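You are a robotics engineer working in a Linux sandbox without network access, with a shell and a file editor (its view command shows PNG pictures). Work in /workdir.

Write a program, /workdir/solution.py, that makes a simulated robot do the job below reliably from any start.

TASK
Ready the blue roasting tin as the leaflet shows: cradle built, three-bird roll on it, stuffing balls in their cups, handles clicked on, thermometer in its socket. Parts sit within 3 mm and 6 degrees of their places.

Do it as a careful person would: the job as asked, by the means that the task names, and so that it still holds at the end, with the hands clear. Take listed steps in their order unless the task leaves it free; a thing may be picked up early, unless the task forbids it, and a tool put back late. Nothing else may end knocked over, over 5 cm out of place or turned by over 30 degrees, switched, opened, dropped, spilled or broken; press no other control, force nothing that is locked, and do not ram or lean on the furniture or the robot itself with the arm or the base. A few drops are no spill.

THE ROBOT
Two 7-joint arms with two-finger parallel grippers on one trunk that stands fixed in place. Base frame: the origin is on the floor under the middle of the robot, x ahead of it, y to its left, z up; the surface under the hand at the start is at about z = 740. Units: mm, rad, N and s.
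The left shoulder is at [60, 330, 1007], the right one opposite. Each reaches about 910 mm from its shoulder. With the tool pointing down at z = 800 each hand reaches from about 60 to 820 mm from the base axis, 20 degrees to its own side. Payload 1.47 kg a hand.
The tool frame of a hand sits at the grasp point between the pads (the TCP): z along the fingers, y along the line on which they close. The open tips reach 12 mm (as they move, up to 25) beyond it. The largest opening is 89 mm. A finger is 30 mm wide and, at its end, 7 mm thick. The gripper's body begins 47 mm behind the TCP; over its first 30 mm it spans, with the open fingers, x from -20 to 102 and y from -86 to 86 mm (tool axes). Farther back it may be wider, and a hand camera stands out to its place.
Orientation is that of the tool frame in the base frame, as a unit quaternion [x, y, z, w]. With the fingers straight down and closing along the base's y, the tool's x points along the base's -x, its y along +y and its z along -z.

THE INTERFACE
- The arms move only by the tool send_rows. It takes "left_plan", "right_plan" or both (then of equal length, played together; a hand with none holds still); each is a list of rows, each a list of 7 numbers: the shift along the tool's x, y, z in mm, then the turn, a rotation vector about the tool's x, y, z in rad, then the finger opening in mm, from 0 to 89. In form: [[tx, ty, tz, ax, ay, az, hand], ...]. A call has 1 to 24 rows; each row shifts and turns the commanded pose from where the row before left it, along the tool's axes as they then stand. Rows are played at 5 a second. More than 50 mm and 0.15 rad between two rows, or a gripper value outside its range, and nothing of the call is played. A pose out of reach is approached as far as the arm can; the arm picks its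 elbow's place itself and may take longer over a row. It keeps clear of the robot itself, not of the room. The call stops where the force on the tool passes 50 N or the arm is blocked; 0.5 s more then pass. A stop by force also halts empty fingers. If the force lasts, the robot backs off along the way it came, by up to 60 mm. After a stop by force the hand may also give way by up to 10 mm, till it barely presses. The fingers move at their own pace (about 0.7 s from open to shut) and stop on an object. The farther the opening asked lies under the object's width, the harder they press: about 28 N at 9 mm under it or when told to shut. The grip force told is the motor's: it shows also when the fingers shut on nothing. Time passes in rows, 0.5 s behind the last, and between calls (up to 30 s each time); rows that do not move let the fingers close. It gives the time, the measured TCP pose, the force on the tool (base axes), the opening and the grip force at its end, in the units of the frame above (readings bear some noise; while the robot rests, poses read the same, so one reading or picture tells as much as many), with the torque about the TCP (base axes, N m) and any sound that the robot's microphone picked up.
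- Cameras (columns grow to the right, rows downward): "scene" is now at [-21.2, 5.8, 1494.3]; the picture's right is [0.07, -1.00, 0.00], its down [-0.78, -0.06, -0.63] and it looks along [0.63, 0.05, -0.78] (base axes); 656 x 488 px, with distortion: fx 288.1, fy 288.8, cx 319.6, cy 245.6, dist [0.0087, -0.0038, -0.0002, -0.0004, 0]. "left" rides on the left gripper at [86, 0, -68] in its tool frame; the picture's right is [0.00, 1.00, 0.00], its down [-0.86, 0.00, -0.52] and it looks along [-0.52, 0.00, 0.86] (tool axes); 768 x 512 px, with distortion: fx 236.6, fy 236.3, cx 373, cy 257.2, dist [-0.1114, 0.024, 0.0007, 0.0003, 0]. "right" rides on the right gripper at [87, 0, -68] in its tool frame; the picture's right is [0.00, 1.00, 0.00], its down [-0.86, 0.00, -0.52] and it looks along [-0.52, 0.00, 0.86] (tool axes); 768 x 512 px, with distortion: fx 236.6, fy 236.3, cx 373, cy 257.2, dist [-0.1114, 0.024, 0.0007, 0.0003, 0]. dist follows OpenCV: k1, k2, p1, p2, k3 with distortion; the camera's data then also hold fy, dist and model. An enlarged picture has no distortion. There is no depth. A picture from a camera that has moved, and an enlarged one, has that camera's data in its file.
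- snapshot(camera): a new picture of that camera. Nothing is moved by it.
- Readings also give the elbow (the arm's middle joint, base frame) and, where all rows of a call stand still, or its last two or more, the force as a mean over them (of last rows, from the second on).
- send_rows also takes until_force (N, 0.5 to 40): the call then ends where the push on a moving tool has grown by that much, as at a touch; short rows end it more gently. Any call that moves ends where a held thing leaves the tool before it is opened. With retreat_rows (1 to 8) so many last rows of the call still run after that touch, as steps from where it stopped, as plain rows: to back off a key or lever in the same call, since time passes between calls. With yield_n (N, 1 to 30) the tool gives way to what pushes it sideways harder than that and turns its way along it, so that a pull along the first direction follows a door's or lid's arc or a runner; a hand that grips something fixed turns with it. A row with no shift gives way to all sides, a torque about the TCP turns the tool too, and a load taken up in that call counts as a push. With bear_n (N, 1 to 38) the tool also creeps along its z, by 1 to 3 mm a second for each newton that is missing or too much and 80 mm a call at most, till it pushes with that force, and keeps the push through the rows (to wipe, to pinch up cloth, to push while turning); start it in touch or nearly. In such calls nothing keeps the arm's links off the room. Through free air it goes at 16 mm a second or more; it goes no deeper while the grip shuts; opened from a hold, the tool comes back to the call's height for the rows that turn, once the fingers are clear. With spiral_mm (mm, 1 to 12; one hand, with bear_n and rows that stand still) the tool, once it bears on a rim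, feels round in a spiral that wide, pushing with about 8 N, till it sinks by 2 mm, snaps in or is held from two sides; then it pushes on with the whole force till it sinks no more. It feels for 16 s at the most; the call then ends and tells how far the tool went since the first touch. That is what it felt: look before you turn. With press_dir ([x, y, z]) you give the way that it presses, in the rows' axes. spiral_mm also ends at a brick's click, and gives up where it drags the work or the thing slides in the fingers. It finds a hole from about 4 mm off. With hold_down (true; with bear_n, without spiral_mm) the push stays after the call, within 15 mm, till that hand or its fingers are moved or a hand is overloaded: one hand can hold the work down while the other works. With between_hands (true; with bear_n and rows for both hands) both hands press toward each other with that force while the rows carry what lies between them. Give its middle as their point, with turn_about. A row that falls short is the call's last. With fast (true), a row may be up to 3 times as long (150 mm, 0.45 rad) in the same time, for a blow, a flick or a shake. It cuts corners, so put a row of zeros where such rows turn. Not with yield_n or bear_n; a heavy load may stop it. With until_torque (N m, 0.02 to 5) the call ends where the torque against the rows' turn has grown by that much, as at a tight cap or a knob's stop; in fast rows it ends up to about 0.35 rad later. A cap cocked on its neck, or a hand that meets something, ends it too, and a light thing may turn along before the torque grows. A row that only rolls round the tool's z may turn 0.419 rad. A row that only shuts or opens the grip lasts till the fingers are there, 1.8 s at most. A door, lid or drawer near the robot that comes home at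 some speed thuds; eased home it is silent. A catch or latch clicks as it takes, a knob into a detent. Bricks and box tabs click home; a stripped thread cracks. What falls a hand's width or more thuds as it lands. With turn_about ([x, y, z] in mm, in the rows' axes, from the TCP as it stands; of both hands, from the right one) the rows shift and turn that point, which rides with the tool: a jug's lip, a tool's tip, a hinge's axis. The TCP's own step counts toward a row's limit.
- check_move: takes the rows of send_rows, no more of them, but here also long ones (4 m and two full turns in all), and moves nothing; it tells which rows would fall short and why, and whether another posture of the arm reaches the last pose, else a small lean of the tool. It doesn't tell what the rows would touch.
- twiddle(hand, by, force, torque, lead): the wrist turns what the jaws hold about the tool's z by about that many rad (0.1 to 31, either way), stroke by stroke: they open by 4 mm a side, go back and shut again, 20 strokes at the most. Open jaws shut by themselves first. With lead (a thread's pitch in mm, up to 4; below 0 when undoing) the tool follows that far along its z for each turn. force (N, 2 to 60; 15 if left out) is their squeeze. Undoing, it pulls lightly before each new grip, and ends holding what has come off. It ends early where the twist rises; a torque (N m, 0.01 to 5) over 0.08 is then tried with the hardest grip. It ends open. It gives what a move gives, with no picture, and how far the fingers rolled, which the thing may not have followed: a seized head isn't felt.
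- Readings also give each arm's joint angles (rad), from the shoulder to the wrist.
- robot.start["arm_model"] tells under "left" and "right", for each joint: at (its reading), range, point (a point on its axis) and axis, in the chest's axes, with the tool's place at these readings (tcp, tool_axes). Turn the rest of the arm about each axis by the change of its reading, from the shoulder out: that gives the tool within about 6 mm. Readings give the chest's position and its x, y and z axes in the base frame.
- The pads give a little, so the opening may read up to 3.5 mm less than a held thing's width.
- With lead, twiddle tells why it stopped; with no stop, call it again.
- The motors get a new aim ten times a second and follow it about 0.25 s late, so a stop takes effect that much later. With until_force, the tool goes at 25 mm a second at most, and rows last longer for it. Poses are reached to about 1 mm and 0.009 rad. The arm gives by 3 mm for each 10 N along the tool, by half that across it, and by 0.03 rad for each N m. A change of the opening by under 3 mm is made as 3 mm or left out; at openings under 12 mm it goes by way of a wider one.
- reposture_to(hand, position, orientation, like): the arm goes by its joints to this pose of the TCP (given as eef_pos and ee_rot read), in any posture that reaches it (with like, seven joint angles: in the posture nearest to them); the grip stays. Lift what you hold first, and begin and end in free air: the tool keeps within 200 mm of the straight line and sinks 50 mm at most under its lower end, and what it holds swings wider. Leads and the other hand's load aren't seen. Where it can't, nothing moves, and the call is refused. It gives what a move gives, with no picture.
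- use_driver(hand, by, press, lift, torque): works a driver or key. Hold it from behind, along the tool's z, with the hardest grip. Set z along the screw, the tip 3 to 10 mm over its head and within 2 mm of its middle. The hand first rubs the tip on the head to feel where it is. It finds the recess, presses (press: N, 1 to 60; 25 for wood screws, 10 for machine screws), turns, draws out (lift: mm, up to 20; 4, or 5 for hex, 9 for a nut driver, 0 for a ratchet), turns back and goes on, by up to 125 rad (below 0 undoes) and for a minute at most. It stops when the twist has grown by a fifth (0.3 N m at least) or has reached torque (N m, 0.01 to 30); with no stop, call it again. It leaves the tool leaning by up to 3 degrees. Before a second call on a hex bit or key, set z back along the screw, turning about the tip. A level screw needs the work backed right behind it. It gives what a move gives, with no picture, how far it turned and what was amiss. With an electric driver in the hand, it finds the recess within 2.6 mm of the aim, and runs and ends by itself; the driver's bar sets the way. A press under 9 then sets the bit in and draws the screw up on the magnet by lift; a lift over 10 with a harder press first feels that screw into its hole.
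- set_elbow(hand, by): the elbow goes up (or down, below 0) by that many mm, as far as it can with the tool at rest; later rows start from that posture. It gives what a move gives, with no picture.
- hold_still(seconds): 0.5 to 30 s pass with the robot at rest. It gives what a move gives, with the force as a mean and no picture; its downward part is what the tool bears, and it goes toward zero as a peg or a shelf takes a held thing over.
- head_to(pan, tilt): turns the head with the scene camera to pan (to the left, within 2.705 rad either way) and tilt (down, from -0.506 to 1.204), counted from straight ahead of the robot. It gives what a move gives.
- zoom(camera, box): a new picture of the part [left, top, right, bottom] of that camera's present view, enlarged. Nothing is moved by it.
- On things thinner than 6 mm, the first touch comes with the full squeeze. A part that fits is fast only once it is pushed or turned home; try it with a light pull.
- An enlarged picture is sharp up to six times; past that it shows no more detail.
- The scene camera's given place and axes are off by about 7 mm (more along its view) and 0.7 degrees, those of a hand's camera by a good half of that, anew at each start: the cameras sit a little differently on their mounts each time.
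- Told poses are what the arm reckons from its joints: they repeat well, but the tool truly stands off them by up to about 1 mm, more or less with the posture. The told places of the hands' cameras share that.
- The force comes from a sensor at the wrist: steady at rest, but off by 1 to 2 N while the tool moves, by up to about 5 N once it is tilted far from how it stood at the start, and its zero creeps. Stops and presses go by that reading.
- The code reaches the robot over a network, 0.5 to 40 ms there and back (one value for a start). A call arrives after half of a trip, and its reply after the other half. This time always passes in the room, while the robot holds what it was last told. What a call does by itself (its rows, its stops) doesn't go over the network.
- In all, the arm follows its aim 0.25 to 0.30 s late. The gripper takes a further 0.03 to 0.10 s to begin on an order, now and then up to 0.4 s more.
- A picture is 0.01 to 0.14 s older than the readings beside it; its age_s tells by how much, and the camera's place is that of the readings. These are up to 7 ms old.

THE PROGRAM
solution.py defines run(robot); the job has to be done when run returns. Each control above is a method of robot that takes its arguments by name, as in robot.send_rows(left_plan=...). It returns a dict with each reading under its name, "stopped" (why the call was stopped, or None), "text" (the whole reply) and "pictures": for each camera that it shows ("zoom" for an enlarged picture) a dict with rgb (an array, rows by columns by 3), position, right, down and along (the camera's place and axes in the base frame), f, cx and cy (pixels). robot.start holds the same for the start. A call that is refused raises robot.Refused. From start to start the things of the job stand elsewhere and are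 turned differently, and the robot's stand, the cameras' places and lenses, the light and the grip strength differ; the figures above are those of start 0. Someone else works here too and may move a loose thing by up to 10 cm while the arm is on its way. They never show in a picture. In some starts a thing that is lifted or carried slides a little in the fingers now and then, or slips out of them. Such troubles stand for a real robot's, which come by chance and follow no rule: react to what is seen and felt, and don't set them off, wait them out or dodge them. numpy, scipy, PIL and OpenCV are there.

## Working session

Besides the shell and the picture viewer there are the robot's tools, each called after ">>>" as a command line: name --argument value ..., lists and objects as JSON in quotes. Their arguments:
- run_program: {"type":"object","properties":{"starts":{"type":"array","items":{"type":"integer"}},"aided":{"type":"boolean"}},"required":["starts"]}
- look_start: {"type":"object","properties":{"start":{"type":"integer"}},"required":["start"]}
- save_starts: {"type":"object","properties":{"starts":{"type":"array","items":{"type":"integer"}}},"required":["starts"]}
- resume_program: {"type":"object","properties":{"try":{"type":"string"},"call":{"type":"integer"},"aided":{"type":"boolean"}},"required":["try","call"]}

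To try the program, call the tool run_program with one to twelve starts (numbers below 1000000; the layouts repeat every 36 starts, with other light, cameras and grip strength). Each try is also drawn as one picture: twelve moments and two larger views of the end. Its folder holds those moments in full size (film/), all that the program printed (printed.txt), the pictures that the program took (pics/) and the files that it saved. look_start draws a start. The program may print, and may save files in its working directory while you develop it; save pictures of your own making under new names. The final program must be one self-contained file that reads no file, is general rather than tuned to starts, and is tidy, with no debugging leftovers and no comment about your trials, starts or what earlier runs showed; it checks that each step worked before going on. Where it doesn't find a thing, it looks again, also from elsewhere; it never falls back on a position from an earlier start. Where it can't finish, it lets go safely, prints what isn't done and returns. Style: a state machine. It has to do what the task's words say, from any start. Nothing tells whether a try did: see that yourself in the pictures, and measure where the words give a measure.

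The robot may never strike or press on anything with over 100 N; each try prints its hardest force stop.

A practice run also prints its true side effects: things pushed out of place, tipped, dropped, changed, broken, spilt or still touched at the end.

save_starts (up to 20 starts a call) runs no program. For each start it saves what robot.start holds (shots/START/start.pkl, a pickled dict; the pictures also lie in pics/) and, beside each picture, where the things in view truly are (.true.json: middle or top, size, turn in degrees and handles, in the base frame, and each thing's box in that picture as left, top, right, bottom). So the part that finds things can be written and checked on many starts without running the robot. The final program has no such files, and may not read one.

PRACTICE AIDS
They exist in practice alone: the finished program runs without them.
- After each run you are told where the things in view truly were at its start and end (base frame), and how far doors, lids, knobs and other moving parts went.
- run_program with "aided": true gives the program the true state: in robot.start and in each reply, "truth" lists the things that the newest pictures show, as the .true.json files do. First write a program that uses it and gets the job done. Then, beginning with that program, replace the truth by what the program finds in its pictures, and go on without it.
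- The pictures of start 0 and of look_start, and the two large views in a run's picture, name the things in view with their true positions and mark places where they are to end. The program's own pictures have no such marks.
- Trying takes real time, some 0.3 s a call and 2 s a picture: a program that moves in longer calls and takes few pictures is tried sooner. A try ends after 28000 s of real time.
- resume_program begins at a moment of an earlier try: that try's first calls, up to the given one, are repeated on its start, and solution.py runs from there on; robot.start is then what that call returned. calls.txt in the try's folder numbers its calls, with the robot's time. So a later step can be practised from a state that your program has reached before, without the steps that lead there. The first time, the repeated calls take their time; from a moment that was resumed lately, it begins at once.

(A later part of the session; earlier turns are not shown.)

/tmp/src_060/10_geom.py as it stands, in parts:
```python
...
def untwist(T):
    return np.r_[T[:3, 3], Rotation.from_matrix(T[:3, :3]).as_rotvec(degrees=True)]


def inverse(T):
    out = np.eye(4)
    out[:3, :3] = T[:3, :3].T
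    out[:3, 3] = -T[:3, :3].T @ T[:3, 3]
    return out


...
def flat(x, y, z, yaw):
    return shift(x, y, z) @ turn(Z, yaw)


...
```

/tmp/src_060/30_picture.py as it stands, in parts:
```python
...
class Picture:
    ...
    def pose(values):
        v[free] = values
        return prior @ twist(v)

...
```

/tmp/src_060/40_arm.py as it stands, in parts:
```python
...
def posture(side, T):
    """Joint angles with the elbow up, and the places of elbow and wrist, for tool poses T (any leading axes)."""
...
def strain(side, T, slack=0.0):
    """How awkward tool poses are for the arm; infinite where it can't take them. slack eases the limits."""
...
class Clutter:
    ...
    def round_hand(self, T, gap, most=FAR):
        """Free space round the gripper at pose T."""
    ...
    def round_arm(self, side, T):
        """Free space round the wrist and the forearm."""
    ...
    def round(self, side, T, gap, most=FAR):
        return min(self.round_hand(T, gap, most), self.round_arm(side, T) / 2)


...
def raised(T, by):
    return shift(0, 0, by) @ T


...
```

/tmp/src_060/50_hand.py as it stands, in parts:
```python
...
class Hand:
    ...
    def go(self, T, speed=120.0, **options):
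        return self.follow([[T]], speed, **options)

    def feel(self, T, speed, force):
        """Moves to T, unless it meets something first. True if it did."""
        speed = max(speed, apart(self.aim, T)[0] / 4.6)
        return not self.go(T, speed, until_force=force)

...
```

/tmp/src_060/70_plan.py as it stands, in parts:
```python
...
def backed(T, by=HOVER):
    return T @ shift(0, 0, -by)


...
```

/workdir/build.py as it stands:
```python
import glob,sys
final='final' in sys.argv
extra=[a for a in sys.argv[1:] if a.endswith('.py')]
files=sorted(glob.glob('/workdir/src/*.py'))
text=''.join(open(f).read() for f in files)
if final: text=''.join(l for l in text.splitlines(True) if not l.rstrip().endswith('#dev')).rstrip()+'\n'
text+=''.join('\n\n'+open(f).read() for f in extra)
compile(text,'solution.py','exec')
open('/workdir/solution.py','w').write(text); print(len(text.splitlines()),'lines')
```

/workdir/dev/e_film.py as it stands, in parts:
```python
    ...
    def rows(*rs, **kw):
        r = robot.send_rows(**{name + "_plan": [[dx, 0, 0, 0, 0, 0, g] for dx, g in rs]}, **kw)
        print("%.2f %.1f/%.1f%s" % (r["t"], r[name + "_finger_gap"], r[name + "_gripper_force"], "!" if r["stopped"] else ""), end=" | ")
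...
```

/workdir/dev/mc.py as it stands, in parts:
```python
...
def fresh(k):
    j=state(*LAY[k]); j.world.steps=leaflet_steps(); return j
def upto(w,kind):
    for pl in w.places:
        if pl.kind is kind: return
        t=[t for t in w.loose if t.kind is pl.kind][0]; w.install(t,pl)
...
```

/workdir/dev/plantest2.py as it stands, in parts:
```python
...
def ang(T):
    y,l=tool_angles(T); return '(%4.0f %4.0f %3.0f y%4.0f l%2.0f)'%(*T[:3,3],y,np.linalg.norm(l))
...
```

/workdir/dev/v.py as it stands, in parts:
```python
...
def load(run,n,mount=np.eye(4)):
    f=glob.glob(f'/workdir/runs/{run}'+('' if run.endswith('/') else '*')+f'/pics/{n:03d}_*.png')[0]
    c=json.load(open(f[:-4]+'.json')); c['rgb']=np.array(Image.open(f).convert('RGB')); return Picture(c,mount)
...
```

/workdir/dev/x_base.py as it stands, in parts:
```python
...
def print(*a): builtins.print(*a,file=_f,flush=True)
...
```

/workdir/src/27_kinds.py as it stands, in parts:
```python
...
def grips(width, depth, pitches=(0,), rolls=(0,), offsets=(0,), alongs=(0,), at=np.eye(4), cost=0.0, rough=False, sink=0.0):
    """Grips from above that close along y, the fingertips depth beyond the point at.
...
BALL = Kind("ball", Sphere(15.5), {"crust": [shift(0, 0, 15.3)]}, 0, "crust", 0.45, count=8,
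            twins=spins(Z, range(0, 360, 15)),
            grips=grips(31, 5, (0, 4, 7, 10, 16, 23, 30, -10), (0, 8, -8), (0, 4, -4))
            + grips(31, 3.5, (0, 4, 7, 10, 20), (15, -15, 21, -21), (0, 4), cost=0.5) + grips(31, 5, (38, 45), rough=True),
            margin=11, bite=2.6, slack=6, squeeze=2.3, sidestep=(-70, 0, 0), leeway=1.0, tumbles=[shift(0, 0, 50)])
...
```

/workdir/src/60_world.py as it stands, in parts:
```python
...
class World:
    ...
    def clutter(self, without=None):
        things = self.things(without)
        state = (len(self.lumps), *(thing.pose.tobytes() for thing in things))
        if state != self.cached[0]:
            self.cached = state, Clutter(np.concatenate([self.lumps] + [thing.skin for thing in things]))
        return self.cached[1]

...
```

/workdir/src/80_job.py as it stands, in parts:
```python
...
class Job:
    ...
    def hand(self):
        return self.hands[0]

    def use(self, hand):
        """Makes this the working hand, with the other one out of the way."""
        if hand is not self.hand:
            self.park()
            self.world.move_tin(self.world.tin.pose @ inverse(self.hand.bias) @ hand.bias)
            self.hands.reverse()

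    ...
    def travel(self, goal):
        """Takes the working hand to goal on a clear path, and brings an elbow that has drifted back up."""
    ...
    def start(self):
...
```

View /workdir/runs/062_start35/pics/000_scene.png

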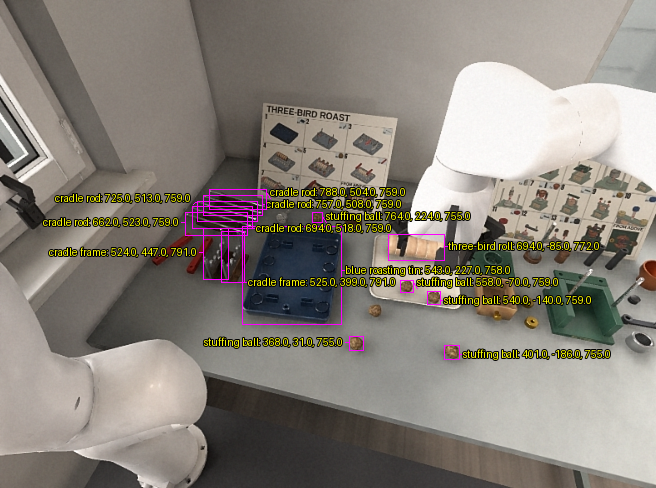

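```bash
cd /workdir; cat > /tmp/t4.py <<'E'
import sys; sys.path.insert(0,'/workdir/dev')
from mc import *
j=fresh(35); w=j.world; upto(w,BALL)
t=min((t for t in w.loose if t.kind is BALL),key=lambda t:np.linalg.norm(t.pose[:2,3]-(878,-29)))
w.loose=[u for u in w.loose if u.kind is not BALL or u is t]
cl=w.clutter(t)
for side in (1,-1):
  for pitch in (30,38,45,52,58,64):
    for depth in (5,2,0):
      g=grips(31,depth,(pitch,))[0]; rows=[]
      for tw in BALL.twins:
        T=t.pose@tw@g.pose; q=posture(side,T)[0]
        rows.append((q[3],float(strain(side,T)),float(strain(side,backed(T))),float(strain(side,raised(T,50))),min(cl.round_hand(T,42,12),cl.round_hand(T,31,12)),cl.round_arm(side,T),ang(T),q.round(2)))
      r=max(rows,key=lambda r:r[0]); print(side,pitch,depth,np.round(r[:6],2),r[6],r[7])
E
python3 /tmp/t4.py; cat src/50_hand.py | sed -n 1,110p
```

```text
1 30 5 [ 0.4    inf   inf   inf -3.45 63.51] ( 868  -29 772 y   0 l30) [ 0.46  1.47  0.    0.4  -0.31  0.82  0.62]
1 30 2 [ 0.4    inf   inf   inf -0.45 65.11] ( 866  -29 775 y   0 l30) [ 0.46  1.46  0.    0.4  -0.31  0.83  0.62]
1 30 0 [ 0.4    inf   inf   inf  1.55 66.18] ( 865  -29 777 y   0 l30) [ 0.46  1.46  0.    0.4  -0.31  0.83  0.62]
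1 38 5 [ 0.4    inf   inf   inf  1.52 47.53] ( 866  -29 771 y   0 l38) [ 0.47  1.5   0.    0.4  -0.46  0.68  0.74]
1 38 2 [ 0.4    inf   inf   inf  1.59 49.01] ( 864  -29 773 y   0 l38) [ 0.47  1.5   0.    0.4  -0.46  0.68  0.74]
1 38 0 [ 0.4    inf  1.87   inf  2.88 50.  ] ( 863  -29 775 y   0 l38) [ 0.47  1.5   0.    0.4  -0.46  0.69  0.74]
1 45 5 [ 0.4    inf  1.05   inf  2.32 32.97] ( 864  -29 769 y   0 l45) [ 0.47  1.54  0.    0.4  -0.63  0.57  0.9 ]
1 45 2 [ 0.4    inf  0.93   inf  6.56 34.29] ( 862  -29 771 y   0 l45) [ 0.47  1.54  0.    0.4  -0.63  0.57  0.9 ]
1 45 0 [ 0.4    inf  0.86   inf  8.75 35.17] ( 860  -29 773 y   0 l45) [ 0.47  1.53  0.    0.4  -0.63  0.57  0.89]
1 52 5 [ 0.4    inf  1.11   inf  0.8  19.81] ( 862  -29 767 y   0 l52) [ 0.46  1.57  0.    0.4  -0.87  0.48  1.11]
1 52 2 [ 0.4    inf  1.12   inf  4.5  20.91] ( 860  -29 769 y   0 l52) [ 0.46  1.56  0.    0.4  -0.87  0.48  1.11]
1 52 0 [ 0.4    inf  1.12   inf  6.96 21.65] ( 858  -29 770 y   0 l52) [ 0.46  1.56  0.    0.4  -0.87  0.48  1.11]
1 58 5 [ 0.4    inf  1.25   inf -0.14 11.4 ] ( 861  -29 766 y   0 l58) [ 0.46  1.58  0.    0.4  -1.12  0.43  1.34]
1 58 2 [ 0.4    inf  1.27   inf  3.04 12.27] ( 859  -29 767 y   0 l58) [ 0.46  1.58  0.    0.4  -1.12  0.43  1.34]
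1 58 0 [ 0.4    inf  1.28   inf  5.16 12.86] ( 857  -29 768 y   0 l58) [ 0.46  1.58  0.    0.4  -1.12  0.43  1.34]
1 64 5 [ 0.4    inf  1.67   inf -0.75  5.98] ( 860  -29 764 y   0 l64) [ 0.45  1.6   0.    0.4  -1.41  0.41  1.6 ]
1 64 2 [0.4   inf 1.68  inf 1.88 6.64] ( 857  -29 765 y   0 l64) [ 0.46  1.6   0.    0.4  -1.4   0.41  1.6 ]
1 64 0 [0.4   inf 1.68  inf 2.3  7.08] ( 856  -29 766 y   0 l64) [ 0.46  1.59  0.    0.4  -1.4   0.41  1.6 ]
-1 30 5 [ 0.4    inf   inf   inf -3.45 76.56] ( 868  -29 772 y   0 l30) [ 0.4   1.47  0.    0.4  -0.27  0.8   0.54]
-1 30 2 [ 0.4    inf   inf   inf -0.45 78.55] ( 866  -29 775 y   0 l30) [ 0.4   1.47  0.    0.4  -0.27  0.8   0.54]
-1 30 0 [ 0.4    inf   inf   inf  1.55 79.83] ( 865  -29 777 y   0 l30) [ 0.4   1.47  0.    0.4  -0.27  0.8   0.54]
-1 38 5 [ 0.4    inf  0.59   inf  1.52 92.2 ] ( 866  -29 771 y   0 l38) [ 0.4   1.51  0.    0.4  -0.41  0.64  0.65]
-1 38 2 [ 0.4    inf  0.6    inf  1.59 93.78] ( 864  -29 773 y   0 l38) [ 0.4   1.51  0.    0.4  -0.41  0.65  0.65]
-1 38 0 [ 0.4    inf  0.61   inf  2.88 94.83] ( 863  -29 775 y   0 l38) [ 0.4   1.51  0.    0.4  -0.41  0.65  0.65]
-1 45 5 [ 0.72   inf   inf   inf  2.32 70.59] ( 864  -33 769 y  15 l45) [ 0.35  1.4   0.    0.72 -0.26  0.25  0.32]
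-1 45 2 [ 0.76   inf   inf   inf  6.56 71.33] ( 862  -33 771 y  15 l45) [ 0.35  1.38  0.    0.76 -0.27  0.23  0.33]
-1 45 0 [ 0.78   inf   inf   inf  9.39 71.86] ( 861  -34 773 y  15 l45) [ 0.35  1.36  0.    0.78 -0.28  0.22  0.34]
-1 52 5 [ 0.4    inf  1.4   2.28  0.8  69.17] ( 862  -29 767 y   0 l52) [ 0.36  1.54  0.    0.4  -0.74  0.43  1.43]
-1 52 2 [ 0.54   inf  1.16  2.1   4.5  54.75] ( 865  -42 769 y  45 l52) [ 0.31  1.47  0.    0.54  0.94  0.46 -1.39]
-1 52 0 [ 0.59   inf  1.16  1.99  6.96 56.18] ( 864  -43 770 y  45 l52) [ 0.31  1.44  0.    0.59  0.97  0.45 -1.41]
-1 58 5 [ 0.4    inf  1.95   inf -0.14 73.73] ( 861  -29 766 y   0 l58) [ 0.36  1.53  0.    0.4  -0.94  0.38  1.92]
-1 58 2 [ 0.4    inf  1.95   inf  3.04 75.32] ( 859  -29 767 y   0 l58) [ 0.36  1.52  0.    0.4  -0.93  0.39  1.97]
-1 58 0 [ 0.48   inf  1.42  2.11  5.16 48.55] ( 863  -44 768 y  45 l58) [ 0.31  1.49  0.    0.48  1.11  0.45 -1.85]
-1 64 5 [ 0.4    inf   inf   inf -0.75 55.  ] ( 860  -29 764 y   0 l64) [ 0.38  1.54  0.    0.4  -1.25  0.36  2.24]
-1 64 2 [ 0.53   inf   inf  2.28  1.88 19.64] ( 863  -43 765 y  45 l64) [ 0.3   1.48  0.    0.53  1.43  0.44 -2.09]
-1 64 0 [ 0.6    inf   inf  2.15  3.64 19.77] ( 862  -45 766 y  45 l64) [ 0.3   1.44  0.    0.6   1.49  0.44 -2.09]
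# ---------------------------------------------------------------- cameras and hands

class Camera:
    """Takes enlarged pictures; mount corrects the camera's told pose."""

    def __init__(self, robot, name):
        self.robot, self.name = robot, name
        self.lens = robot.start["pictures"][name]
        self.mount = np.eye(4)

    def picture(self, pose, points):
        """A picture that holds the points, with the camera at pose.

        The place told with a picture stands a little off the arm's readings, so the one derived from these is kept."""
        size = np.array(self.lens["rgb"].shape[1::-1])
        local = carry(inverse(pose @ self.mount), points)
        plane = (local[:, :2] / np.maximum(local[:, 2:], 10)).clip(-1.6, 1.6)
        square = (plane ** 2).sum(1, keepdims=True).clip(0, 2.5)
        k1, k2 = self.lens.get("dist", (0, 0))[:2]
        pixels = self.lens["f"] * plane * (1 + k1 * square + k2 * square ** 2) + [self.lens["cx"], self.lens["cy"]]
        low, high = pixels.min(0).clip(0, size), pixels.max(0).clip(0, size)
        half = size * np.clip(((high - low) / size).max(), 1 / 6, 0.98) / 2
        middle = ((low + high) / 2).clip(half, size - half)
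        box = [int(v) for v in np.r_[middle - half, middle + half]]
        data = self.robot.zoom(camera=self.name, box=box)["pictures"]["zoom"]
        picture = Picture(dict(data, position=pose[:3, 3]), self.mount)
        _CALLS[1] += 1; picture.number = _CALLS[1] - 1; _CALLS[0] += 1; log("    zoom", picture.number, box)  #dev
        return picture


def paced(path, speed):
    """One pose a row along the path; fast moves ease in and out."""
    steps = np.array([untwist(inverse(A) @ B) for A, B in zip(path, path[1:])])
    lengths = np.maximum(np.linalg.norm(steps[:, :3], axis=1), 5.5 * np.linalg.norm(steps[:, 3:], axis=1)) + 1e-6
    marks = np.r_[0, np.cumsum(lengths)]
    pace = np.ones(int(np.ceil(marks[-1] * 5 / speed)))
    if speed > 60 and marks[-1] > 8:
        pace = np.r_[0.25, 0.6, pace[1:], 0.6, 0.25]
    poses = []
    for mark in np.cumsum(pace) / pace.sum() * marks[-1]:
        k = min(np.searchsorted(marks, mark), len(steps)) - 1
        poses.append(path[k] @ twist(steps[k] * (mark - marks[k]) / lengths[k]))
    return poses


class Hand:
    """One arm with its gripper and camera. aim is the commanded pose, pose the measured one.

    rest is out of the head's view of the table. The arm gets there by its joints from gate, where the upper arm stands
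    upright, which keeps the elbow off the wall. failures are poses at which something went wrong. tip is where the fingers truly stand in the
    told tool frame, and bias is how far off this arm reckons the tin."""

    def __init__(self, robot, name):
        self.robot, self.name = robot, name
        self.side = 1 if name == "left" else -1
        self.camera, self.tip = Camera(robot, name), np.eye(4)
        self.note(robot.start)
        self.aim, self.opening = self.pose, min(self.gap, 89.0)
        self.parked, self.failures, self.bias = False, [], np.eye(4)
        self.camera_on_tool = inverse(self.pose) @ camera_pose(self.camera.lens)
        self.rest = tool_pose(parking_place(self.side), 0)
        self.gate = tool_pose((520, 200 * self.side, 1100), 0)

    def note(self, reply):
        def read(key):
            return np.array(reply[f"{self.name}_{key}"], float)

        told = shift(*read("eef_pos"))
        told[:3, :3] = Rotation.from_quat(read("ee_rot")).as_matrix()
        self.pose = told @ self.tip
        self.force, self.torque, self.joints = read("ft_force"), read("wrist_torque"), read("joint angles")
        self.gap, self.squeeze, self.elbow = float(read("finger_gap")), float(read("gripper_force")), read("elbow")
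        self.stopped = reply["stopped"]
        self.snapped = any(line.startswith("heard") and "snap" in line for line in reply["text"].splitlines())
        log_reply(self, reply)  #dev

    def move_tip(self, by):
        self.tip, self.pose, self.aim = self.tip @ by, self.pose @ by, self.aim @ by
        self.camera_on_tool = inverse(by) @ self.camera_on_tool

    def play(self, poses, **options):
        """Passes through the poses, one a row. False if the move was cut short."""
        for first in range(0, len(poses), 24):
            path = [self.aim, *poses[first:first + 24]]
            steps = [untwist(inverse(A) @ B) for A, B in zip(path, path[1:])]
            told = (untwist(self.tip @ twist(step) @ inverse(self.tip)) for step in steps)
            rows = [[*step[:3].tolist(), *np.radians(step[3:]).tolist(), float(self.opening)] for step in told]
            log("play", len(rows), options)  #dev
            self.aim = path[-1]  #dev
            self.note(self.robot.send_rows(**{self.name + "_plan": rows}, **options))
            self.aim = path[-1]
            if self.stopped:
                passed = (A @ twist(step * share) for A, step in zip(path, steps) for share in np.linspace(0, 1, 21))
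                self.aim = min(passed, key=lambda T: sum(apart(T, self.pose)))
            if self.stopped or "until_force" not in options:
                self.track()
            if self.stopped:
                return False
        return True

    def track(self):
        """Rows are relative, so aim can drift from what the arm is really told: this keeps it near the measured pose."""
        error = untwist(inverse(self.aim) @ self.pose).reshape(2, 3)
        excess = (np.linalg.norm(error, axis=1, keepdims=True) - [[1.0], [0.55]]).clip(0)
        self.aim = self.aim @ twist((unit(error) * excess).ravel())

    def follow(self, legs, speed=200.0, **options):
        """Moves along the legs (lists of poses) at up to speed, in mm/s."""
        poses = [self.aim]
        for leg in legs:
```

```bash
cd /workdir; sed -n 110,185p src/50_hand.py; cat dev/mkresume.py; cat dev/e_none.py; cat src/15_dev.py; python3 - <<'E'
import pickle,glob
f=glob.glob('/workdir/shots/*/start.pkl')[0]
d=pickle.load(open(f,'rb'))
print([ (j['range']) for j in d['arm_model']['right']['joints']] if isinstance(d['arm_model']['right'],dict) and 'joints' in d['arm_model']['right'] else d['arm_model']['right'])
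E
```

```text
        for leg in legs:
            poses += paced([poses[-1], *leg], speed)
        return self.play(poses[1:] + poses[-1:] * (not options), **options)

    def go(self, T, speed=120.0, **options):
        return self.follow([[T]], speed, **options)

    def feel(self, T, speed, force):
        """Moves to T, unless it meets something first. True if it did."""
        speed = max(speed, apart(self.aim, T)[0] / 4.6)
        return not self.go(T, speed, until_force=force)

    def press(self, force):
        """Pushes straight down in short steps till something snaps or the force is reached, and eases off again.

        The arm gives outward as it pushes, so the aim is drawn in to match. True if something snapped."""
        aim, start, free, snapped = self.aim, self.pose[:3, 3], self.force, False
        outward = unit((start - shoulder(self.side))[:2])
        for _ in range(16):
            if snapped or self.force[2] - free[2] > force:
                break
            aside = 0.3 * (self.force - free)[:2] - 0.5 * (self.pose[:3, 3] - start)[:2] - 0.75 * outward
            self.play([shift(*aside, -2.5) @ self.aim], until_force=40)
            snapped = self.snapped
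        self.follow([[raised(aim, self.pose[2, 3] - start[2])]], 30, until_force=40)
        return snapped

    def settle(self, T, within=0.25):
        """Goes to T and corrects what the arm falls short by sideways."""
        self.go(T, 60)
        for _ in range(4):
            error = T[:2, 3] - self.pose[:2, 3]
            if np.linalg.norm(error) > within:
                self.go(shift(*0.8 * error) @ self.aim)

    def open_to(self, opening):
        self.opening = float(np.clip(opening, 0, 89))
        self.play([self.aim])

    def pinch(self, opening, squeeze):
        """Shuts the fingers on something soft, a little farther each time, till they hold it with that squeeze."""
        for _ in range(5):
            self.open_to(opening)
            for _ in range(4):
                gap = self.gap
                self.play([self.aim])
                if abs(self.gap - gap) < 0.6:
                    break
            if self.squeeze > squeeze:
                break
            self.open_to(opening + 3.5)
            opening -= 1.1

    def swing_to(self, T):
        """Goes to T by the joints, into the elbow-up posture."""
        try:
            self.note(self.robot.reposture_to(hand=self.name, position=(T @ inverse(self.tip))[:3, 3].tolist(),
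                                              orientation=Rotation.from_matrix(T[:3, :3]).as_quat().tolist(),
                                              like=posture(self.side, T)[0].tolist()))
        except self.robot.Refused as refusal:
            log("REFUSED", refusal)  #dev
            return False
        self.aim = self.pose if self.stopped else T
        return not self.stopped

    def picture(self, points):
        """A picture of the points. It also tells where the tool stood, and the fingers as solids."""
        picture = self.camera.picture(self.pose @ self.camera_on_tool, points)
        picture.tool = picture.told @ inverse(self.camera_on_tool)
        fingers = Shape(mesh=100.0)
        for (low, high), k in itertools.product(finger_boxes(self.gap), (1, -1)):
            fingers.box(low * [1, k, 1], high * [1, k, 1])
        picture.screens = picture.fingers = list(fingers.solids_at(picture.tool))
        return picture


import sys,glob,pickle,base64,zlib,subprocess
# mkresume.py RUN STATE [extra.py ...] : builds solution.py that resumes from that checkpoint
d=sorted(glob.glob(f'/workdir/runs/{sys.argv[1]}*'))[0]
raw=open(f'{d}/state{int(sys.argv[2]):03d}.pkl','rb').read()
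name,call,_=pickle.loads(raw)
open('/workdir/dev/x_resume.py','w').write(f'''
import base64, zlib
def revived(robot):
    name, call, plain = pickle.loads(zlib.decompress(base64.b64decode({base64.b64encode(zlib.compress(raw))!r})))
    job = _revive(plain, {{}}, robot)
    _CALLS[2] = call
    for h in job.hands: h.note(robot.start) if h.name + "_eef_pos" in robot.start else None
    _CALLS[0] = 0
    fresh = Job.__new__(Job)
    for k, v in getattr(Job, "_defaults", {{}}).items():
        if not hasattr(job, k): setattr(job, k, v)
    return job, State[name]
def run(robot):
    job, state = revived(robot)
    if "experiment" in globals(): return experiment(job, state)
    job.run(state)
''')
subprocess.run(['python3','/workdir/build.py','/workdir/dev/x_resume.py',*sys.argv[3:]])
print('try',d.split('/')[-1],'call',call,'state',name)
def experiment(job, state):
    return
import pickle, time, json  #dev
_LOG = []; _FITS = []; _CALLS = [0, 0, 0]  #dev
def log(*a):  #dev
    if not _LOG: _LOG.append(open("log.txt", "w") if "OFFLINE" not in globals() else None); np.set_printoptions(precision=2, suppress=True, linewidth=200)  #dev
    print(*[round(float(v), 2) if isinstance(v, (float, np.floating)) else v for v in a], file=_LOG[0], flush=True)  #dev
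def log_reply(h, r):  #dev
    _CALLS[0] += hasattr(h, 'aim')  #dev
    extra = [l for l in r["text"].split("\n") if not l.startswith(("left_", "right_", "t:", "chest", "head pan", "left joints al", "right joints al", "stopped in"))]  #dev
    e = untwist(inverse(h.aim) @ h.pose) if hasattr(h, "aim") else 0  #dev
    log("   ", h.name[0], "t", r["t"], h.pose[:3, 3], "e", e, "F", h.force, "M", h.torque, "gap", h.gap, h.squeeze, "q", "[" + " ".join("%.3f" % a for a in h.joints) + "]", (r["stopped"] or "")[:(300 if "left the" in (r["stopped"] or "") else 90)], " | ".join(extra)[:300])  #dev
def pv(T):  #dev
    return "(%.1f %.1f %.1f yaw %.1f z %.3f %.3f %.3f)" % (*T[:3, 3], yaw_of(T), *T[:3, 2])  #dev
STOP = [99]  #dev
def _plain(o, memo, robot):  #dev
    if id(o) in memo: return ("ref", memo[id(o)])  #dev
    if o is robot: return ("robot",)  #dev
    if type(o).__name__ == "Wrapped": return ("robot",)  #dev
    if isinstance(o, Kind): return ("kind", o.name if o.name != "rack" else [k for k, r in RACKS.items() if r.kind is o][0].name + " rack")  #dev
    if isinstance(o, (Clutter, Picture, Exception)): return ("v", None)  #dev
    if isinstance(o, np.ndarray) and o.dtype == np.uint8: return ("rgb", o.shape)  #dev
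    if isinstance(o, (list, tuple)): return (type(o).__name__, [_plain(x, memo, robot) for x in o])  #dev
    if isinstance(o, dict): return ("dict", [(_plain(k, memo, robot), _plain(x, memo, robot)) for k, x in o.items()])  #dev
    if type(o).__name__ in globals() and hasattr(o, "__dict__") and not isinstance(o, Enum):  #dev
        memo[id(o)] = n = len(memo); return ("obj", type(o).__name__, n, {k: _plain(x, memo, robot) for k, x in o.__dict__.items() if k != "cached"})  #dev
    return ("v", o) if not isinstance(o, Enum) else ("state", o.name)  #dev
def _revive(p, memo, robot):  #dev
    t = p[0]  #dev
    if t == "ref": return memo[p[1]]  #dev
    if t == "robot": return robot  #dev
    if t == "state": return State[p[1]]  #dev
    if t == "kind": return {**{k.name: k for k in globals().values() if isinstance(k, Kind)}, **{k.name + " rack": r.kind for k, r in RACKS.items()}}[p[1]]  #dev
    if t == "rgb": return np.zeros(p[1], np.uint8)  #dev
    if t in ("list", "tuple"): return {"list": list, "tuple": tuple}[t](_revive(x, memo, robot) for x in p[1])  #dev
    if t == "dict": return {_revive(k, memo, robot): _revive(x, memo, robot) for k, x in p[1]}  #dev
    if t == "obj":  #dev
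        memo[p[2]] = o = object.__new__(globals()[p[1]])  #dev
        if p[1] == "World": o.cached = (None, None)  #dev
        for k, x in p[3].items(): setattr(o, k, _revive(x, memo, robot))  #dev
        return o  #dev
    return p[1]  #dev
_STATES = []; _SEARCHES = []  #dev
def checkpoint(job, state):  #dev
    if "OFFLINE" in globals(): return  #dev
    if state.name in ("CHOOSE", "SEAT", "RECOVER", "CARRY", "FINISH", "RELEASE", "INSPECT", "DONE"):  #dev
        log("checkpoint", len(_STATES), "call", _CALLS[0] + _CALLS[2]); _STATES.append((state.name, _CALLS[0] + _CALLS[2], _plain(job, {}, job.robot)))  #dev
        pickle.dump(_STATES[-1], open("state%03d.pkl" % (len(_STATES) - 1), "wb")); pickle.dump(_FITS, open("fits.pkl", "wb"))  #dev
        if state.name == "CHOOSE" and len(job.world.placed) >= STOP[0]: Job.choose = lambda s: State.FINISH  #dev
{'at': [0.37367, -0.00663, 0.08133, 1.80502, 0.00105, 1.34425, -2.68571], 'range': [[-3.05433, 3.05433], [-2.02458, 2.05949], [-3.05433, 3.05433], [-0.05236, 3.15905], [-3.05433, 3.05433], [-1.65806, 3.10669], [-3.05433, 3.05433]], 'point': [[60.0, -330.0, 0.0], [60.0, -330.0, 0.0], [58.2, -330.7, 293.0], [105.3, -307.6, 293.3], [420.7, -153.3, 291.6], [420.7, -153.3, 291.6], [488.9, -119.9, 194.5]], 'axis': [[0.0, 0.0, 1.0], [-0.3651, 0.931, 0.0], [-0.0062, -0.0024, 1.0], [-0.4396, 0.8982, -0.0005], [0.8751, 0.4281, -0.2256], [-0.4394, 0.8983, 0.0004], [-0.0011, 0.0, -1.0]], 'slides': [False, False, False, False, False, False, False], 'tcp': [488.8, -119.9, 44.7], 'tool_axes': [[-1.0, 0.0009, 0.0011], [0.0009, 1.0, 0.0], [-0.0011, 0.0, -1.0]]}
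```

```bash
cd /workdir; cat > dev/e_reach.py <<'E'
def experiment(job, state):
    w=job.world; hand=[h for h in job.hands if h.name=='right'][0]
    job.use(hand); hand.opening=42
    c=np.array([877.8,-29.1,755.3])
    def pose(p,yaw): return flat(*c,yaw)@grips(31,3,(p,))[0].pose
    job.travel(raised(backed(pose(36,15)),20))
    def rep(tag,T):
        print(tag,'err',untwist(inverse(T)@hand.pose).round(1),'q',hand.joints.round(2),'model',posture(-1,T)[0].round(2),'elbow',(hand.elbow-posture(-1,T)[1]).round(),hand.stopped and hand.stopped[:80],'F',hand.force.round(1))
    for p,yaw in ((40,20),(43,20),(46,20),(50,20),(46,14),(46,26),(50,10),(55,20)):
        P=pose(p,yaw)
        for tag,T in (('hover',backed(P)),('half',backed(P,30)),('pick',P),('up',raised(P,50)),('hover',backed(P))):
            if tag=='pick': hand.feel(T,15,4)
            else: hand.go(T)
            rep(f'{p} {yaw} {tag}',T)
E
python3 dev/mkresume.py 060_start35 1 dev/e_reach.py
```

```text
2542 lines
try 060_start35 call 56 state CHOOSE
```

>>> resume_program --try "060_start35" --call 56

```text
start 35: the program ran to its end; ended at 196 s after 45 calls; force stops 0; side effects: none; picture: runs/063_start35/film.png
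truly, at the start (base frame, mm): blue roasting tin middle [543.0, 227.0, 758.0], turned -175.0 degrees; cradle frame middle [524.0, 447.0, 791.0], turned -89.0 degrees; cradle frame middle [525.0, 399.0, 791.0], turned -89.0 degrees; cradle rod middle [662.0, 523.0, 759.0], turned -99.0 degrees; cradle rod middle [694.0, 518.0, 759.0], turned -99.0 degrees; cradle rod middle [725.0, 513.0, 759.0], turned -99.0 degrees; cradle rod middle [757.0, 508.0, 759.0], turned -99.0 degrees; cradle rod middle [788.0, 504.0, 759.0], turned -99.0 degrees; three-bird roll middle [694.0, -85.0, 772.0], turned -87.0 degrees; stuffing ball middle [558.0, -70.0, 759.0], turned -156.0 degrees; stuffing ball middle [368.0, 31.0, 755.0], turned -89.0 degrees; stuffing ball middle [882.0, -37.0, 755.0], turned -38.0 degrees; stuffing ball middle [540.0, -140.0, 759.0], turned -171.0 degrees; stuffing ball middle [764.0, 224.0, 755.0], turned -93.0 degrees; stuffing ball middle [401.0, -186.0, 755.0], turned -66.0 degrees; stuffing ball middle [859.0, -96.0, 755.0], turned -29.0 degrees
truly, at the end (base frame, mm): blue roasting tin middle [543.0, 227.0, 758.0], turned -175.0 degrees; cradle frame middle [524.0, 447.0, 791.0], turned -89.0 degrees; cradle frame middle [525.0, 399.0, 791.0], turned -89.0 degrees; cradle rod middle [662.0, 523.0, 759.0], turned -99.0 degrees; cradle rod middle [694.0, 518.0, 759.0], turned -99.0 degrees; cradle rod middle [725.0, 513.0, 759.0], turned -99.0 degrees; cradle rod middle [757.0, 508.0, 759.0], turned -99.0 degrees; cradle rod middle [788.0, 504.0, 759.0], turned -99.0 degrees; three-bird roll middle [694.0, -85.0, 772.0], turned -87.0 degrees; stuffing ball middle [558.0, -70.0, 759.0], turned -156.0 degrees; stuffing ball middle [368.0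, 31.0, 755.0], turned -89.0 degrees; stuffing ball middle [881.0, -33.0, 755.0], turned -34.0 degrees; stuffing ball middle [540.0, -140.0, 759.0], turned -171.0 degrees; stuffing ball middle [764.0, 224.0, 755.0], turned -93.0 degrees; stuffing ball middle [401.0, -186.0, 755.0], turned -66.0 degrees; stuffing ball middle [859.0, -96.0, 755.0], turned -29.0 degrees
   0.17 -0.89] elbow [ 14. -46.   7.] None F [0.  0.1 0.1]
46 26 pick err [-0.8 -0.5  0.   0.   0.1  0.3] q [ 0.24  1.39  0.23  0.78 -0.19  0.19 -0.09] model [ 0.36  1.38  0.    0.76  0.32  0.21 -0.41] elbow [  8. -23.  -1.] None F [ 0.1  0.  -0.1]
46 26 up err [ 0.2  0.  -0.8 -0.1  0.2  0.2] q [ 0.22  1.25  0.23  0.89 -0.19  0.22 -0.08] model [ 0.36  1.24  0.    0.87  0.3   0.24 -0.37] elbow [  8. -26.  -1.] None F [ 0.1  0.1 -0.1]
46 26 hover err [-0.1  0.4 -1.1 -0.1  0.2  0.2] q [ 0.18  1.02  0.2   1.33 -0.2   0.01 -0.04] model [ 0.43  1.13  0.    0.93  0.05  0.28 -1.62] elbow [  9. -62.  30.] None F [0.  0.1 0. ]
50 10 hover err [-0.1 -0.5 -0.9  0.1  0.1  0.2] q [ 0.63  1.05 -0.36  1.38  0.04 -0.09  0.37] model [ 0.33  1.19  0.    0.77 -0.36  0.34  2.3 ] elbow [-40.  56.  41.] None F [ 0.1  0.1 -0.1]
50 10 half err [-0.2  0.1 -0.3  0.1  0.1  0.2] q [ 0.57  1.22 -0.33  1.12  0.04 -0.01  0.37] model [ 0.3   1.46  0.    0.4  -0.24  0.43  1.9 ] elbow [-29.  55.  73.] None F [-0.1  0.  -0.2]
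50 10 pick err [ 0.1 -0.4 -1.4  0.1  0.3  0.1] q [ 0.52  1.39 -0.33  0.85  0.04  0.09  0.38] model [ 0.3   1.54  0.    0.4  -0.29  0.34  1.27] elbow [-14.  44.  49.] None F [0.1 0.2 0.2]
50 10 up err [ 0.2 -0.4 -1.1  0.1  0.1  0.2] q [ 0.52  1.25 -0.31  0.95  0.04  0.12  0.35] model [ 0.32  1.27  0.    0.81 -0.51  0.23  1.02] elbow [-19.  42.   7.] None F [ 0.   0.1 -0.2]
50 10 hover err [ 0.5 -0.  -0.7  0.1  0.1  0.2] q [ 0.63  1.05 -0.36  1.38  0.04 -0.09  0.37] model [ 0.33  1.19  0.    0.77 -0.36  0.34  2.3 ] elbow [-40.  56.  41.] None F [ 0.2  0.1 -0.1]
55 20 hover err [ 0.3 -0.5 -0.5 -0.  -0.2  0.1] q [ 0.39  1.04 -0.09  1.44 -0.16 -0.3   0.22] model [ 0.35  1.18  0.    0.77 -0.01  0.22  3.13] elbow [-13.   0.  41.] None F [-0.1  0.1 -0.1]
55 20 half err [-0.4 -0.2 -0.6 -0.  -0.2  0.1] q [ 0.36  1.21 -0.05  1.18 -0.17 -0.2   0.2 ] model [ 0.35  1.42  0.    0.4  -0.01  0.36  3.13] elbow [-4. -2. 63.] None F [0.1 0.1 0. ]
55 20 pick err [ 0.2 -0.4 -1.1 -0.  -0.2  0.1] q [ 0.34  1.37 -0.01  0.91 -0.17 -0.09  0.18] model [ 0.35  1.44  0.    0.4  -0.    0.34  3.11] elbow [ 2. -4. 21.] None F [ 0.   0.3 -0.1]
55 20 up err [ 0.  -0.2 -1.3 -0.1  0.   0.1] q [ 0.34  1.23 -0.    1.03 -0.18 -0.08  0.18] model [0.35 1.37 0.   0.4  0.   0.41 3.09] elbow [-3. -4. 43.] None F [-0.1  0.2 -0.1]
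55 20 hover err [-0.3 -0.3 -0.7 -0.1  0.   0.1] q [ 0.39  1.04 -0.09  1.44 -0.16 -0.3   0.21] model [ 0.35  1.18  0.    0.77 -0.01  0.22  3.13] elbow [-13.   0.  41.] None F [0.  0.1 0. ]
```

```bash
cd /workdir; cat runs/063_start35/printed.txt | cut -c1-190
```

```text
40 20 hover err [ 0.6  0.6 -0.3 -0.2 -0.3 -0.1] q [ 0.3   1.03  0.07  1.2  -0.18  0.23  0.13] model [ 0.35  1.02  0.    1.21 -0.01  0.21  0.01] elbow [  3. -10.  -1.] None F [-0.1  0.2  0.1]
40 20 half err [-0.6 -0.5  0.  -0.1 -0.1 -0. ] q [ 0.31  1.22  0.07  0.94 -0.17  0.29  0.11] model [ 0.35  1.21  0.    0.94 -0.01  0.29  0.01] elbow [ 3. -8. -1.] None F [-0.1  0.1 -0.1]
40 20 pick err [ 0.4  0.  -1.  -0.2 -0.  -0. ] q [ 0.32  1.46  0.09  0.54 -0.15  0.44  0.06] model [ 0.35  1.47  0.    0.53 -0.01  0.44  0.01] elbow [ 1. -4.  1.] None F [0.  0.1 0.2]
40 20 up err [-0.1  0.2 -0.4 -0.1 -0.1 -0. ] q [ 0.32  1.31  0.09  0.69 -0.15  0.45  0.07] model [ 0.35  1.31  0.    0.69 -0.01  0.45  0.01] elbow [ 2. -6. -1.] None F [0.  0.1 0.1]
40 20 hover err [ 0.4 -0.1 -0.9 -0.2 -0.   0.1] q [ 0.3   1.02  0.06  1.2  -0.18  0.22  0.13] model [ 0.35  1.02  0.    1.21 -0.01  0.21  0.01] elbow [  3. -10.  -1.] None F [0.1 0.  0.1]
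43 20 hover err [ 0.1 -0.1 -0.9 -0.2 -0.2  0. ] q [ 0.31  1.01  0.04  1.28 -0.18  0.11  0.14] model [ 0.35  1.01  0.    1.28 -0.01  0.1   0.03] elbow [ 3. -9.  1.] None F [ 0.1  0.1 -0.1]
43 20 half err [ 0.2  0.4 -0.1 -0.1  0.   0. ] q [ 0.31  1.2   0.06  1.01 -0.17  0.18  0.12] model [ 0.35  1.19  0.    1.02 -0.01  0.17  0.02] elbow [ 3. -9. -1.] None F [ 0.  -0.1  0. ]
43 20 pick err [ 0.   0.3 -1.3 -0.1 -0.1  0.1] q [ 0.32  1.39  0.08  0.71 -0.16  0.29  0.09] model [ 0.35  1.4   0.    0.7  -0.01  0.29  0.01] elbow [ 3. -6.  1.] None F [0.  0.1 0.2]
43 20 up err [ 0.6  0.5 -0.8 -0.2 -0.1  0.1] q [ 0.31  1.26  0.08  0.81 -0.16  0.33  0.09] model [ 0.35  1.26  0.    0.81 -0.01  0.32  0.01] elbow [ 2. -7. -1.] None F [-0.1  0.2  0. ]
43 20 hover err [-0.3  0.2 -0.8 -0.1  0.   0.1] q [ 0.31  1.01  0.04  1.28 -0.18  0.1   0.14] model [ 0.35  1.01  0.    1.28 -0.01  0.1   0.03] elbow [ 3. -8.  1.] None F [0.1 0.  0. ]
46 20 hover err [-0.2 -0.2 -0.5 -0.1 -0.1  0.1] q [ 0.32  1.01  0.02  1.33 -0.18  0.    0.16] model [0.23 1.15 0.   0.91 0.29 0.3  1.5 ] elbow [-20.  21.  41.] None F [ 0.   0.2 -0.1]
46 20 half err [-0.3 -0.2 -0.6 -0.1 -0.1  0.1] q [ 0.32  1.19  0.04  1.08 -0.17  0.08  0.13] model [0.34 1.19 0.   1.08 0.07 0.07 0.1 ] elbow [ 2. -5. -0.] None F [-0.1 -0.1  0. ]
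46 20 pick err [-0.2  0.4 -1.2  0.  -0.1  0. ] q [ 0.32  1.37  0.06  0.79 -0.16  0.18  0.1 ] model [ 0.35  1.37  0.    0.79 -0.01  0.18  0.02] elbow [ 3. -7.  2.] None F [-0.1  0.  -0.2]
46 20 up err [-0.5  0.4 -1.3 -0.1 -0.1  0.1] q [ 0.31  1.23  0.06  0.9  -0.16  0.21  0.1 ] model [ 0.35  1.24  0.    0.89 -0.01  0.21  0.01] elbow [ 2. -7.  2.] None F [-0.1  0.1 -0.2]
46 20 hover err [-0.3  0.2 -0.7 -0.1 -0.1  0.1] q [ 0.32  1.    0.02  1.34 -0.17  0.    0.15] model [0.23 1.15 0.   0.91 0.29 0.3  1.5 ] elbow [-20.  21.  42.] None F [0.  0.1 0. ]
50 20 hover err [-0.2 -0.1 -1.2 -0.1  0.1  0. ] q [ 0.35  1.01 -0.03  1.4  -0.17 -0.14  0.18] model [ 0.35  1.36  0.    0.4  -0.    0.51  3.12] elbow [-19.  -9. 100.] None F [0.  0.1 0.1]
50 20 half err [-0.2 -0.1 -0.8 -0.1  0.1  0.1] q [ 0.34  1.19 -0.    1.14 -0.16 -0.06  0.16] model [0.35 1.4  0.   0.4  0.01 0.47 3.07] elbow [-5. -5. 62.] None F [ 0.1 -0.1  0.1]
50 20 pick err [ 0.2  0.4 -1.5 -0.1  0.1  0.1] q [ 0.33  1.36  0.03  0.87 -0.16  0.04  0.13] model [0.3  1.39 0.   0.79 0.41 0.1  0.49] elbow [-4. 10. 10.] None F [0.  0.  0.1]
50 20 up err [ 0.3  0.2 -1.5 -0.2  0.1  0.1] q [ 0.32  1.22  0.04  0.97 -0.16  0.07  0.13] model [0.34 1.23 0.   0.97 0.07 0.08 0.09] elbow [ 1. -3.  1.] None F [0.1 0.2 0. ]
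50 20 hover err [ 0.4  0.7 -1.  -0.2  0.1  0.1] q [ 0.35  1.01 -0.03  1.39 -0.16 -0.14  0.17] model [ 0.35  1.36  0.    0.4  -0.    0.51  3.12] elbow [-19.  -9. 100.] None F [0.1 0.1 0. ]
46 14 hover err [-0.1 -0.4 -0.5  0.   0.  -0.2] q [ 0.48  1.02 -0.17  1.33 -0.08  0.01  0.28] model [ 0.27  1.12  0.    0.94 -0.08  0.28  1.62] elbow [-27.  42.  31.] None F [0.  0.2 0.1]
46 14 half err [-0.5 -0.2 -0.2  0.   0.  -0.2] q [ 0.44  1.19 -0.15  1.07 -0.07  0.09  0.27] model [ 0.3   1.22  0.    0.95 -0.23  0.17  0.91] elbow [-13.  31.   9.] None F [0.  0.1 0.3]
46 14 pick err [-0.2  0.1 -1.   0.   0.  -0.2] q [ 0.41  1.38 -0.13  0.78 -0.07  0.19  0.25] model [ 0.34  1.38  0.    0.76 -0.34  0.21  0.43] elbow [-5. 13.  2.] None F [-0.1  0.1  0.4]
46 14 up err [-0.2  0.1 -0.8  0.   0.  -0.2] q [ 0.42  1.24 -0.12  0.89 -0.07  0.22  0.24] model [ 0.35  1.24  0.    0.87 -0.32  0.24  0.39] elbow [-6. 14.  1.] None F [ 0.2 -0.1 -0.1]
46 14 hover err [ 0.4  0.2 -0.2  0.   0.  -0.2] q [ 0.48  1.02 -0.17  1.33 -0.08  0.01  0.28] model [ 0.27  1.12  0.    0.94 -0.08  0.28  1.62] elbow [-27.  41.  30.] None F [0.2 0.2 0. ]
46 26 hover err [-0.3  0.1 -0.3  0.   0.1  0.3] q [ 0.18  1.02  0.21  1.33 -0.21  0.01 -0.04] model [ 0.43  1.13  0.    0.93  0.05  0.28 -1.62] elbow [ 10. -62.  29.] None F [-0.1  0.1  0.1]
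46 26 half err [-0.1 -0.2 -0.6 -0.1  0.2  0.2] q [ 0.21  1.2   0.21  1.08 -0.2   0.08 -0.06] model [ 0.41  1.22  0.    0.95  0.2   0.17 -0.89] elbow [ 14. -46.   7.] None F [0.  0.1 0.1]
46 26 pick err [-0.8 -0.5  0.   0.   0.1  0.3] q [ 0.24  1.39  0.23  0.78 -0.19  0.19 -0.09] model [ 0.36  1.38  0.    0.76  0.32  0.21 -0.41] elbow [  8. -23.  -1.] None F [ 0.1  0.  -0.1]
46 26 up err [ 0.2  0.  -0.8 -0.1  0.2  0.2] q [ 0.22  1.25  0.23  0.89 -0.19  0.22 -0.08] model [ 0.36  1.24  0.    0.87  0.3   0.24 -0.37] elbow [  8. -26.  -1.] None F [ 0.1  0.1 -0.1]
46 26 hover err [-0.1  0.4 -1.1 -0.1  0.2  0.2] q [ 0.18  1.02  0.2   1.33 -0.2   0.01 -0.04] model [ 0.43  1.13  0.    0.93  0.05  0.28 -1.62] elbow [  9. -62.  30.] None F [0.  0.1 0. ]
50 10 hover err [-0.1 -0.5 -0.9  0.1  0.1  0.2] q [ 0.63  1.05 -0.36  1.38  0.04 -0.09  0.37] model [ 0.33  1.19  0.    0.77 -0.36  0.34  2.3 ] elbow [-40.  56.  41.] None F [ 0.1  0.1 -0.1]
50 10 half err [-0.2  0.1 -0.3  0.1  0.1  0.2] q [ 0.57  1.22 -0.33  1.12  0.04 -0.01  0.37] model [ 0.3   1.46  0.    0.4  -0.24  0.43  1.9 ] elbow [-29.  55.  73.] None F [-0.1  0.  -0.2]
50 10 pick err [ 0.1 -0.4 -1.4  0.1  0.3  0.1] q [ 0.52  1.39 -0.33  0.85  0.04  0.09  0.38] model [ 0.3   1.54  0.    0.4  -0.29  0.34  1.27] elbow [-14.  44.  49.] None F [0.1 0.2 0.2]
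50 10 up err [ 0.2 -0.4 -1.1  0.1  0.1  0.2] q [ 0.52  1.25 -0.31  0.95  0.04  0.12  0.35] model [ 0.32  1.27  0.    0.81 -0.51  0.23  1.02] elbow [-19.  42.   7.] None F [ 0.   0.1 -0.2]
50 10 hover err [ 0.5 -0.  -0.7  0.1  0.1  0.2] q [ 0.63  1.05 -0.36  1.38  0.04 -0.09  0.37] model [ 0.33  1.19  0.    0.77 -0.36  0.34  2.3 ] elbow [-40.  56.  41.] None F [ 0.2  0.1 -0.1]
55 20 hover err [ 0.3 -0.5 -0.5 -0.  -0.2  0.1] q [ 0.39  1.04 -0.09  1.44 -0.16 -0.3   0.22] model [ 0.35  1.18  0.    0.77 -0.01  0.22  3.13] elbow [-13.   0.  41.] None F [-0.1  0.1 -0.1]
55 20 half err [-0.4 -0.2 -0.6 -0.  -0.2  0.1] q [ 0.36  1.21 -0.05  1.18 -0.17 -0.2   0.2 ] model [ 0.35  1.42  0.    0.4  -0.01  0.36  3.13] elbow [-4. -2. 63.] None F [0.1 0.1 0. ]
55 20 pick err [ 0.2 -0.4 -1.1 -0.  -0.2  0.1] q [ 0.34  1.37 -0.01  0.91 -0.17 -0.09  0.18] model [ 0.35  1.44  0.    0.4  -0.    0.34  3.11] elbow [ 2. -4. 21.] None F [ 0.   0.3 -0.1]
55 20 up err [ 0.  -0.2 -1.3 -0.1  0.   0.1] q [ 0.34  1.23 -0.    1.03 -0.18 -0.08  0.18] model [0.35 1.37 0.   0.4  0.   0.41 3.09] elbow [-3. -4. 43.] None F [-0.1  0.2 -0.1]
55 20 hover err [-0.3 -0.3 -0.7 -0.1  0.   0.1] q [ 0.39  1.04 -0.09  1.44 -0.16 -0.3   0.21] model [ 0.35  1.18  0.    0.77 -0.01  0.22  3.13] elbow [-13.   0.  41.] None F [0.  0.1 0. ]
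```

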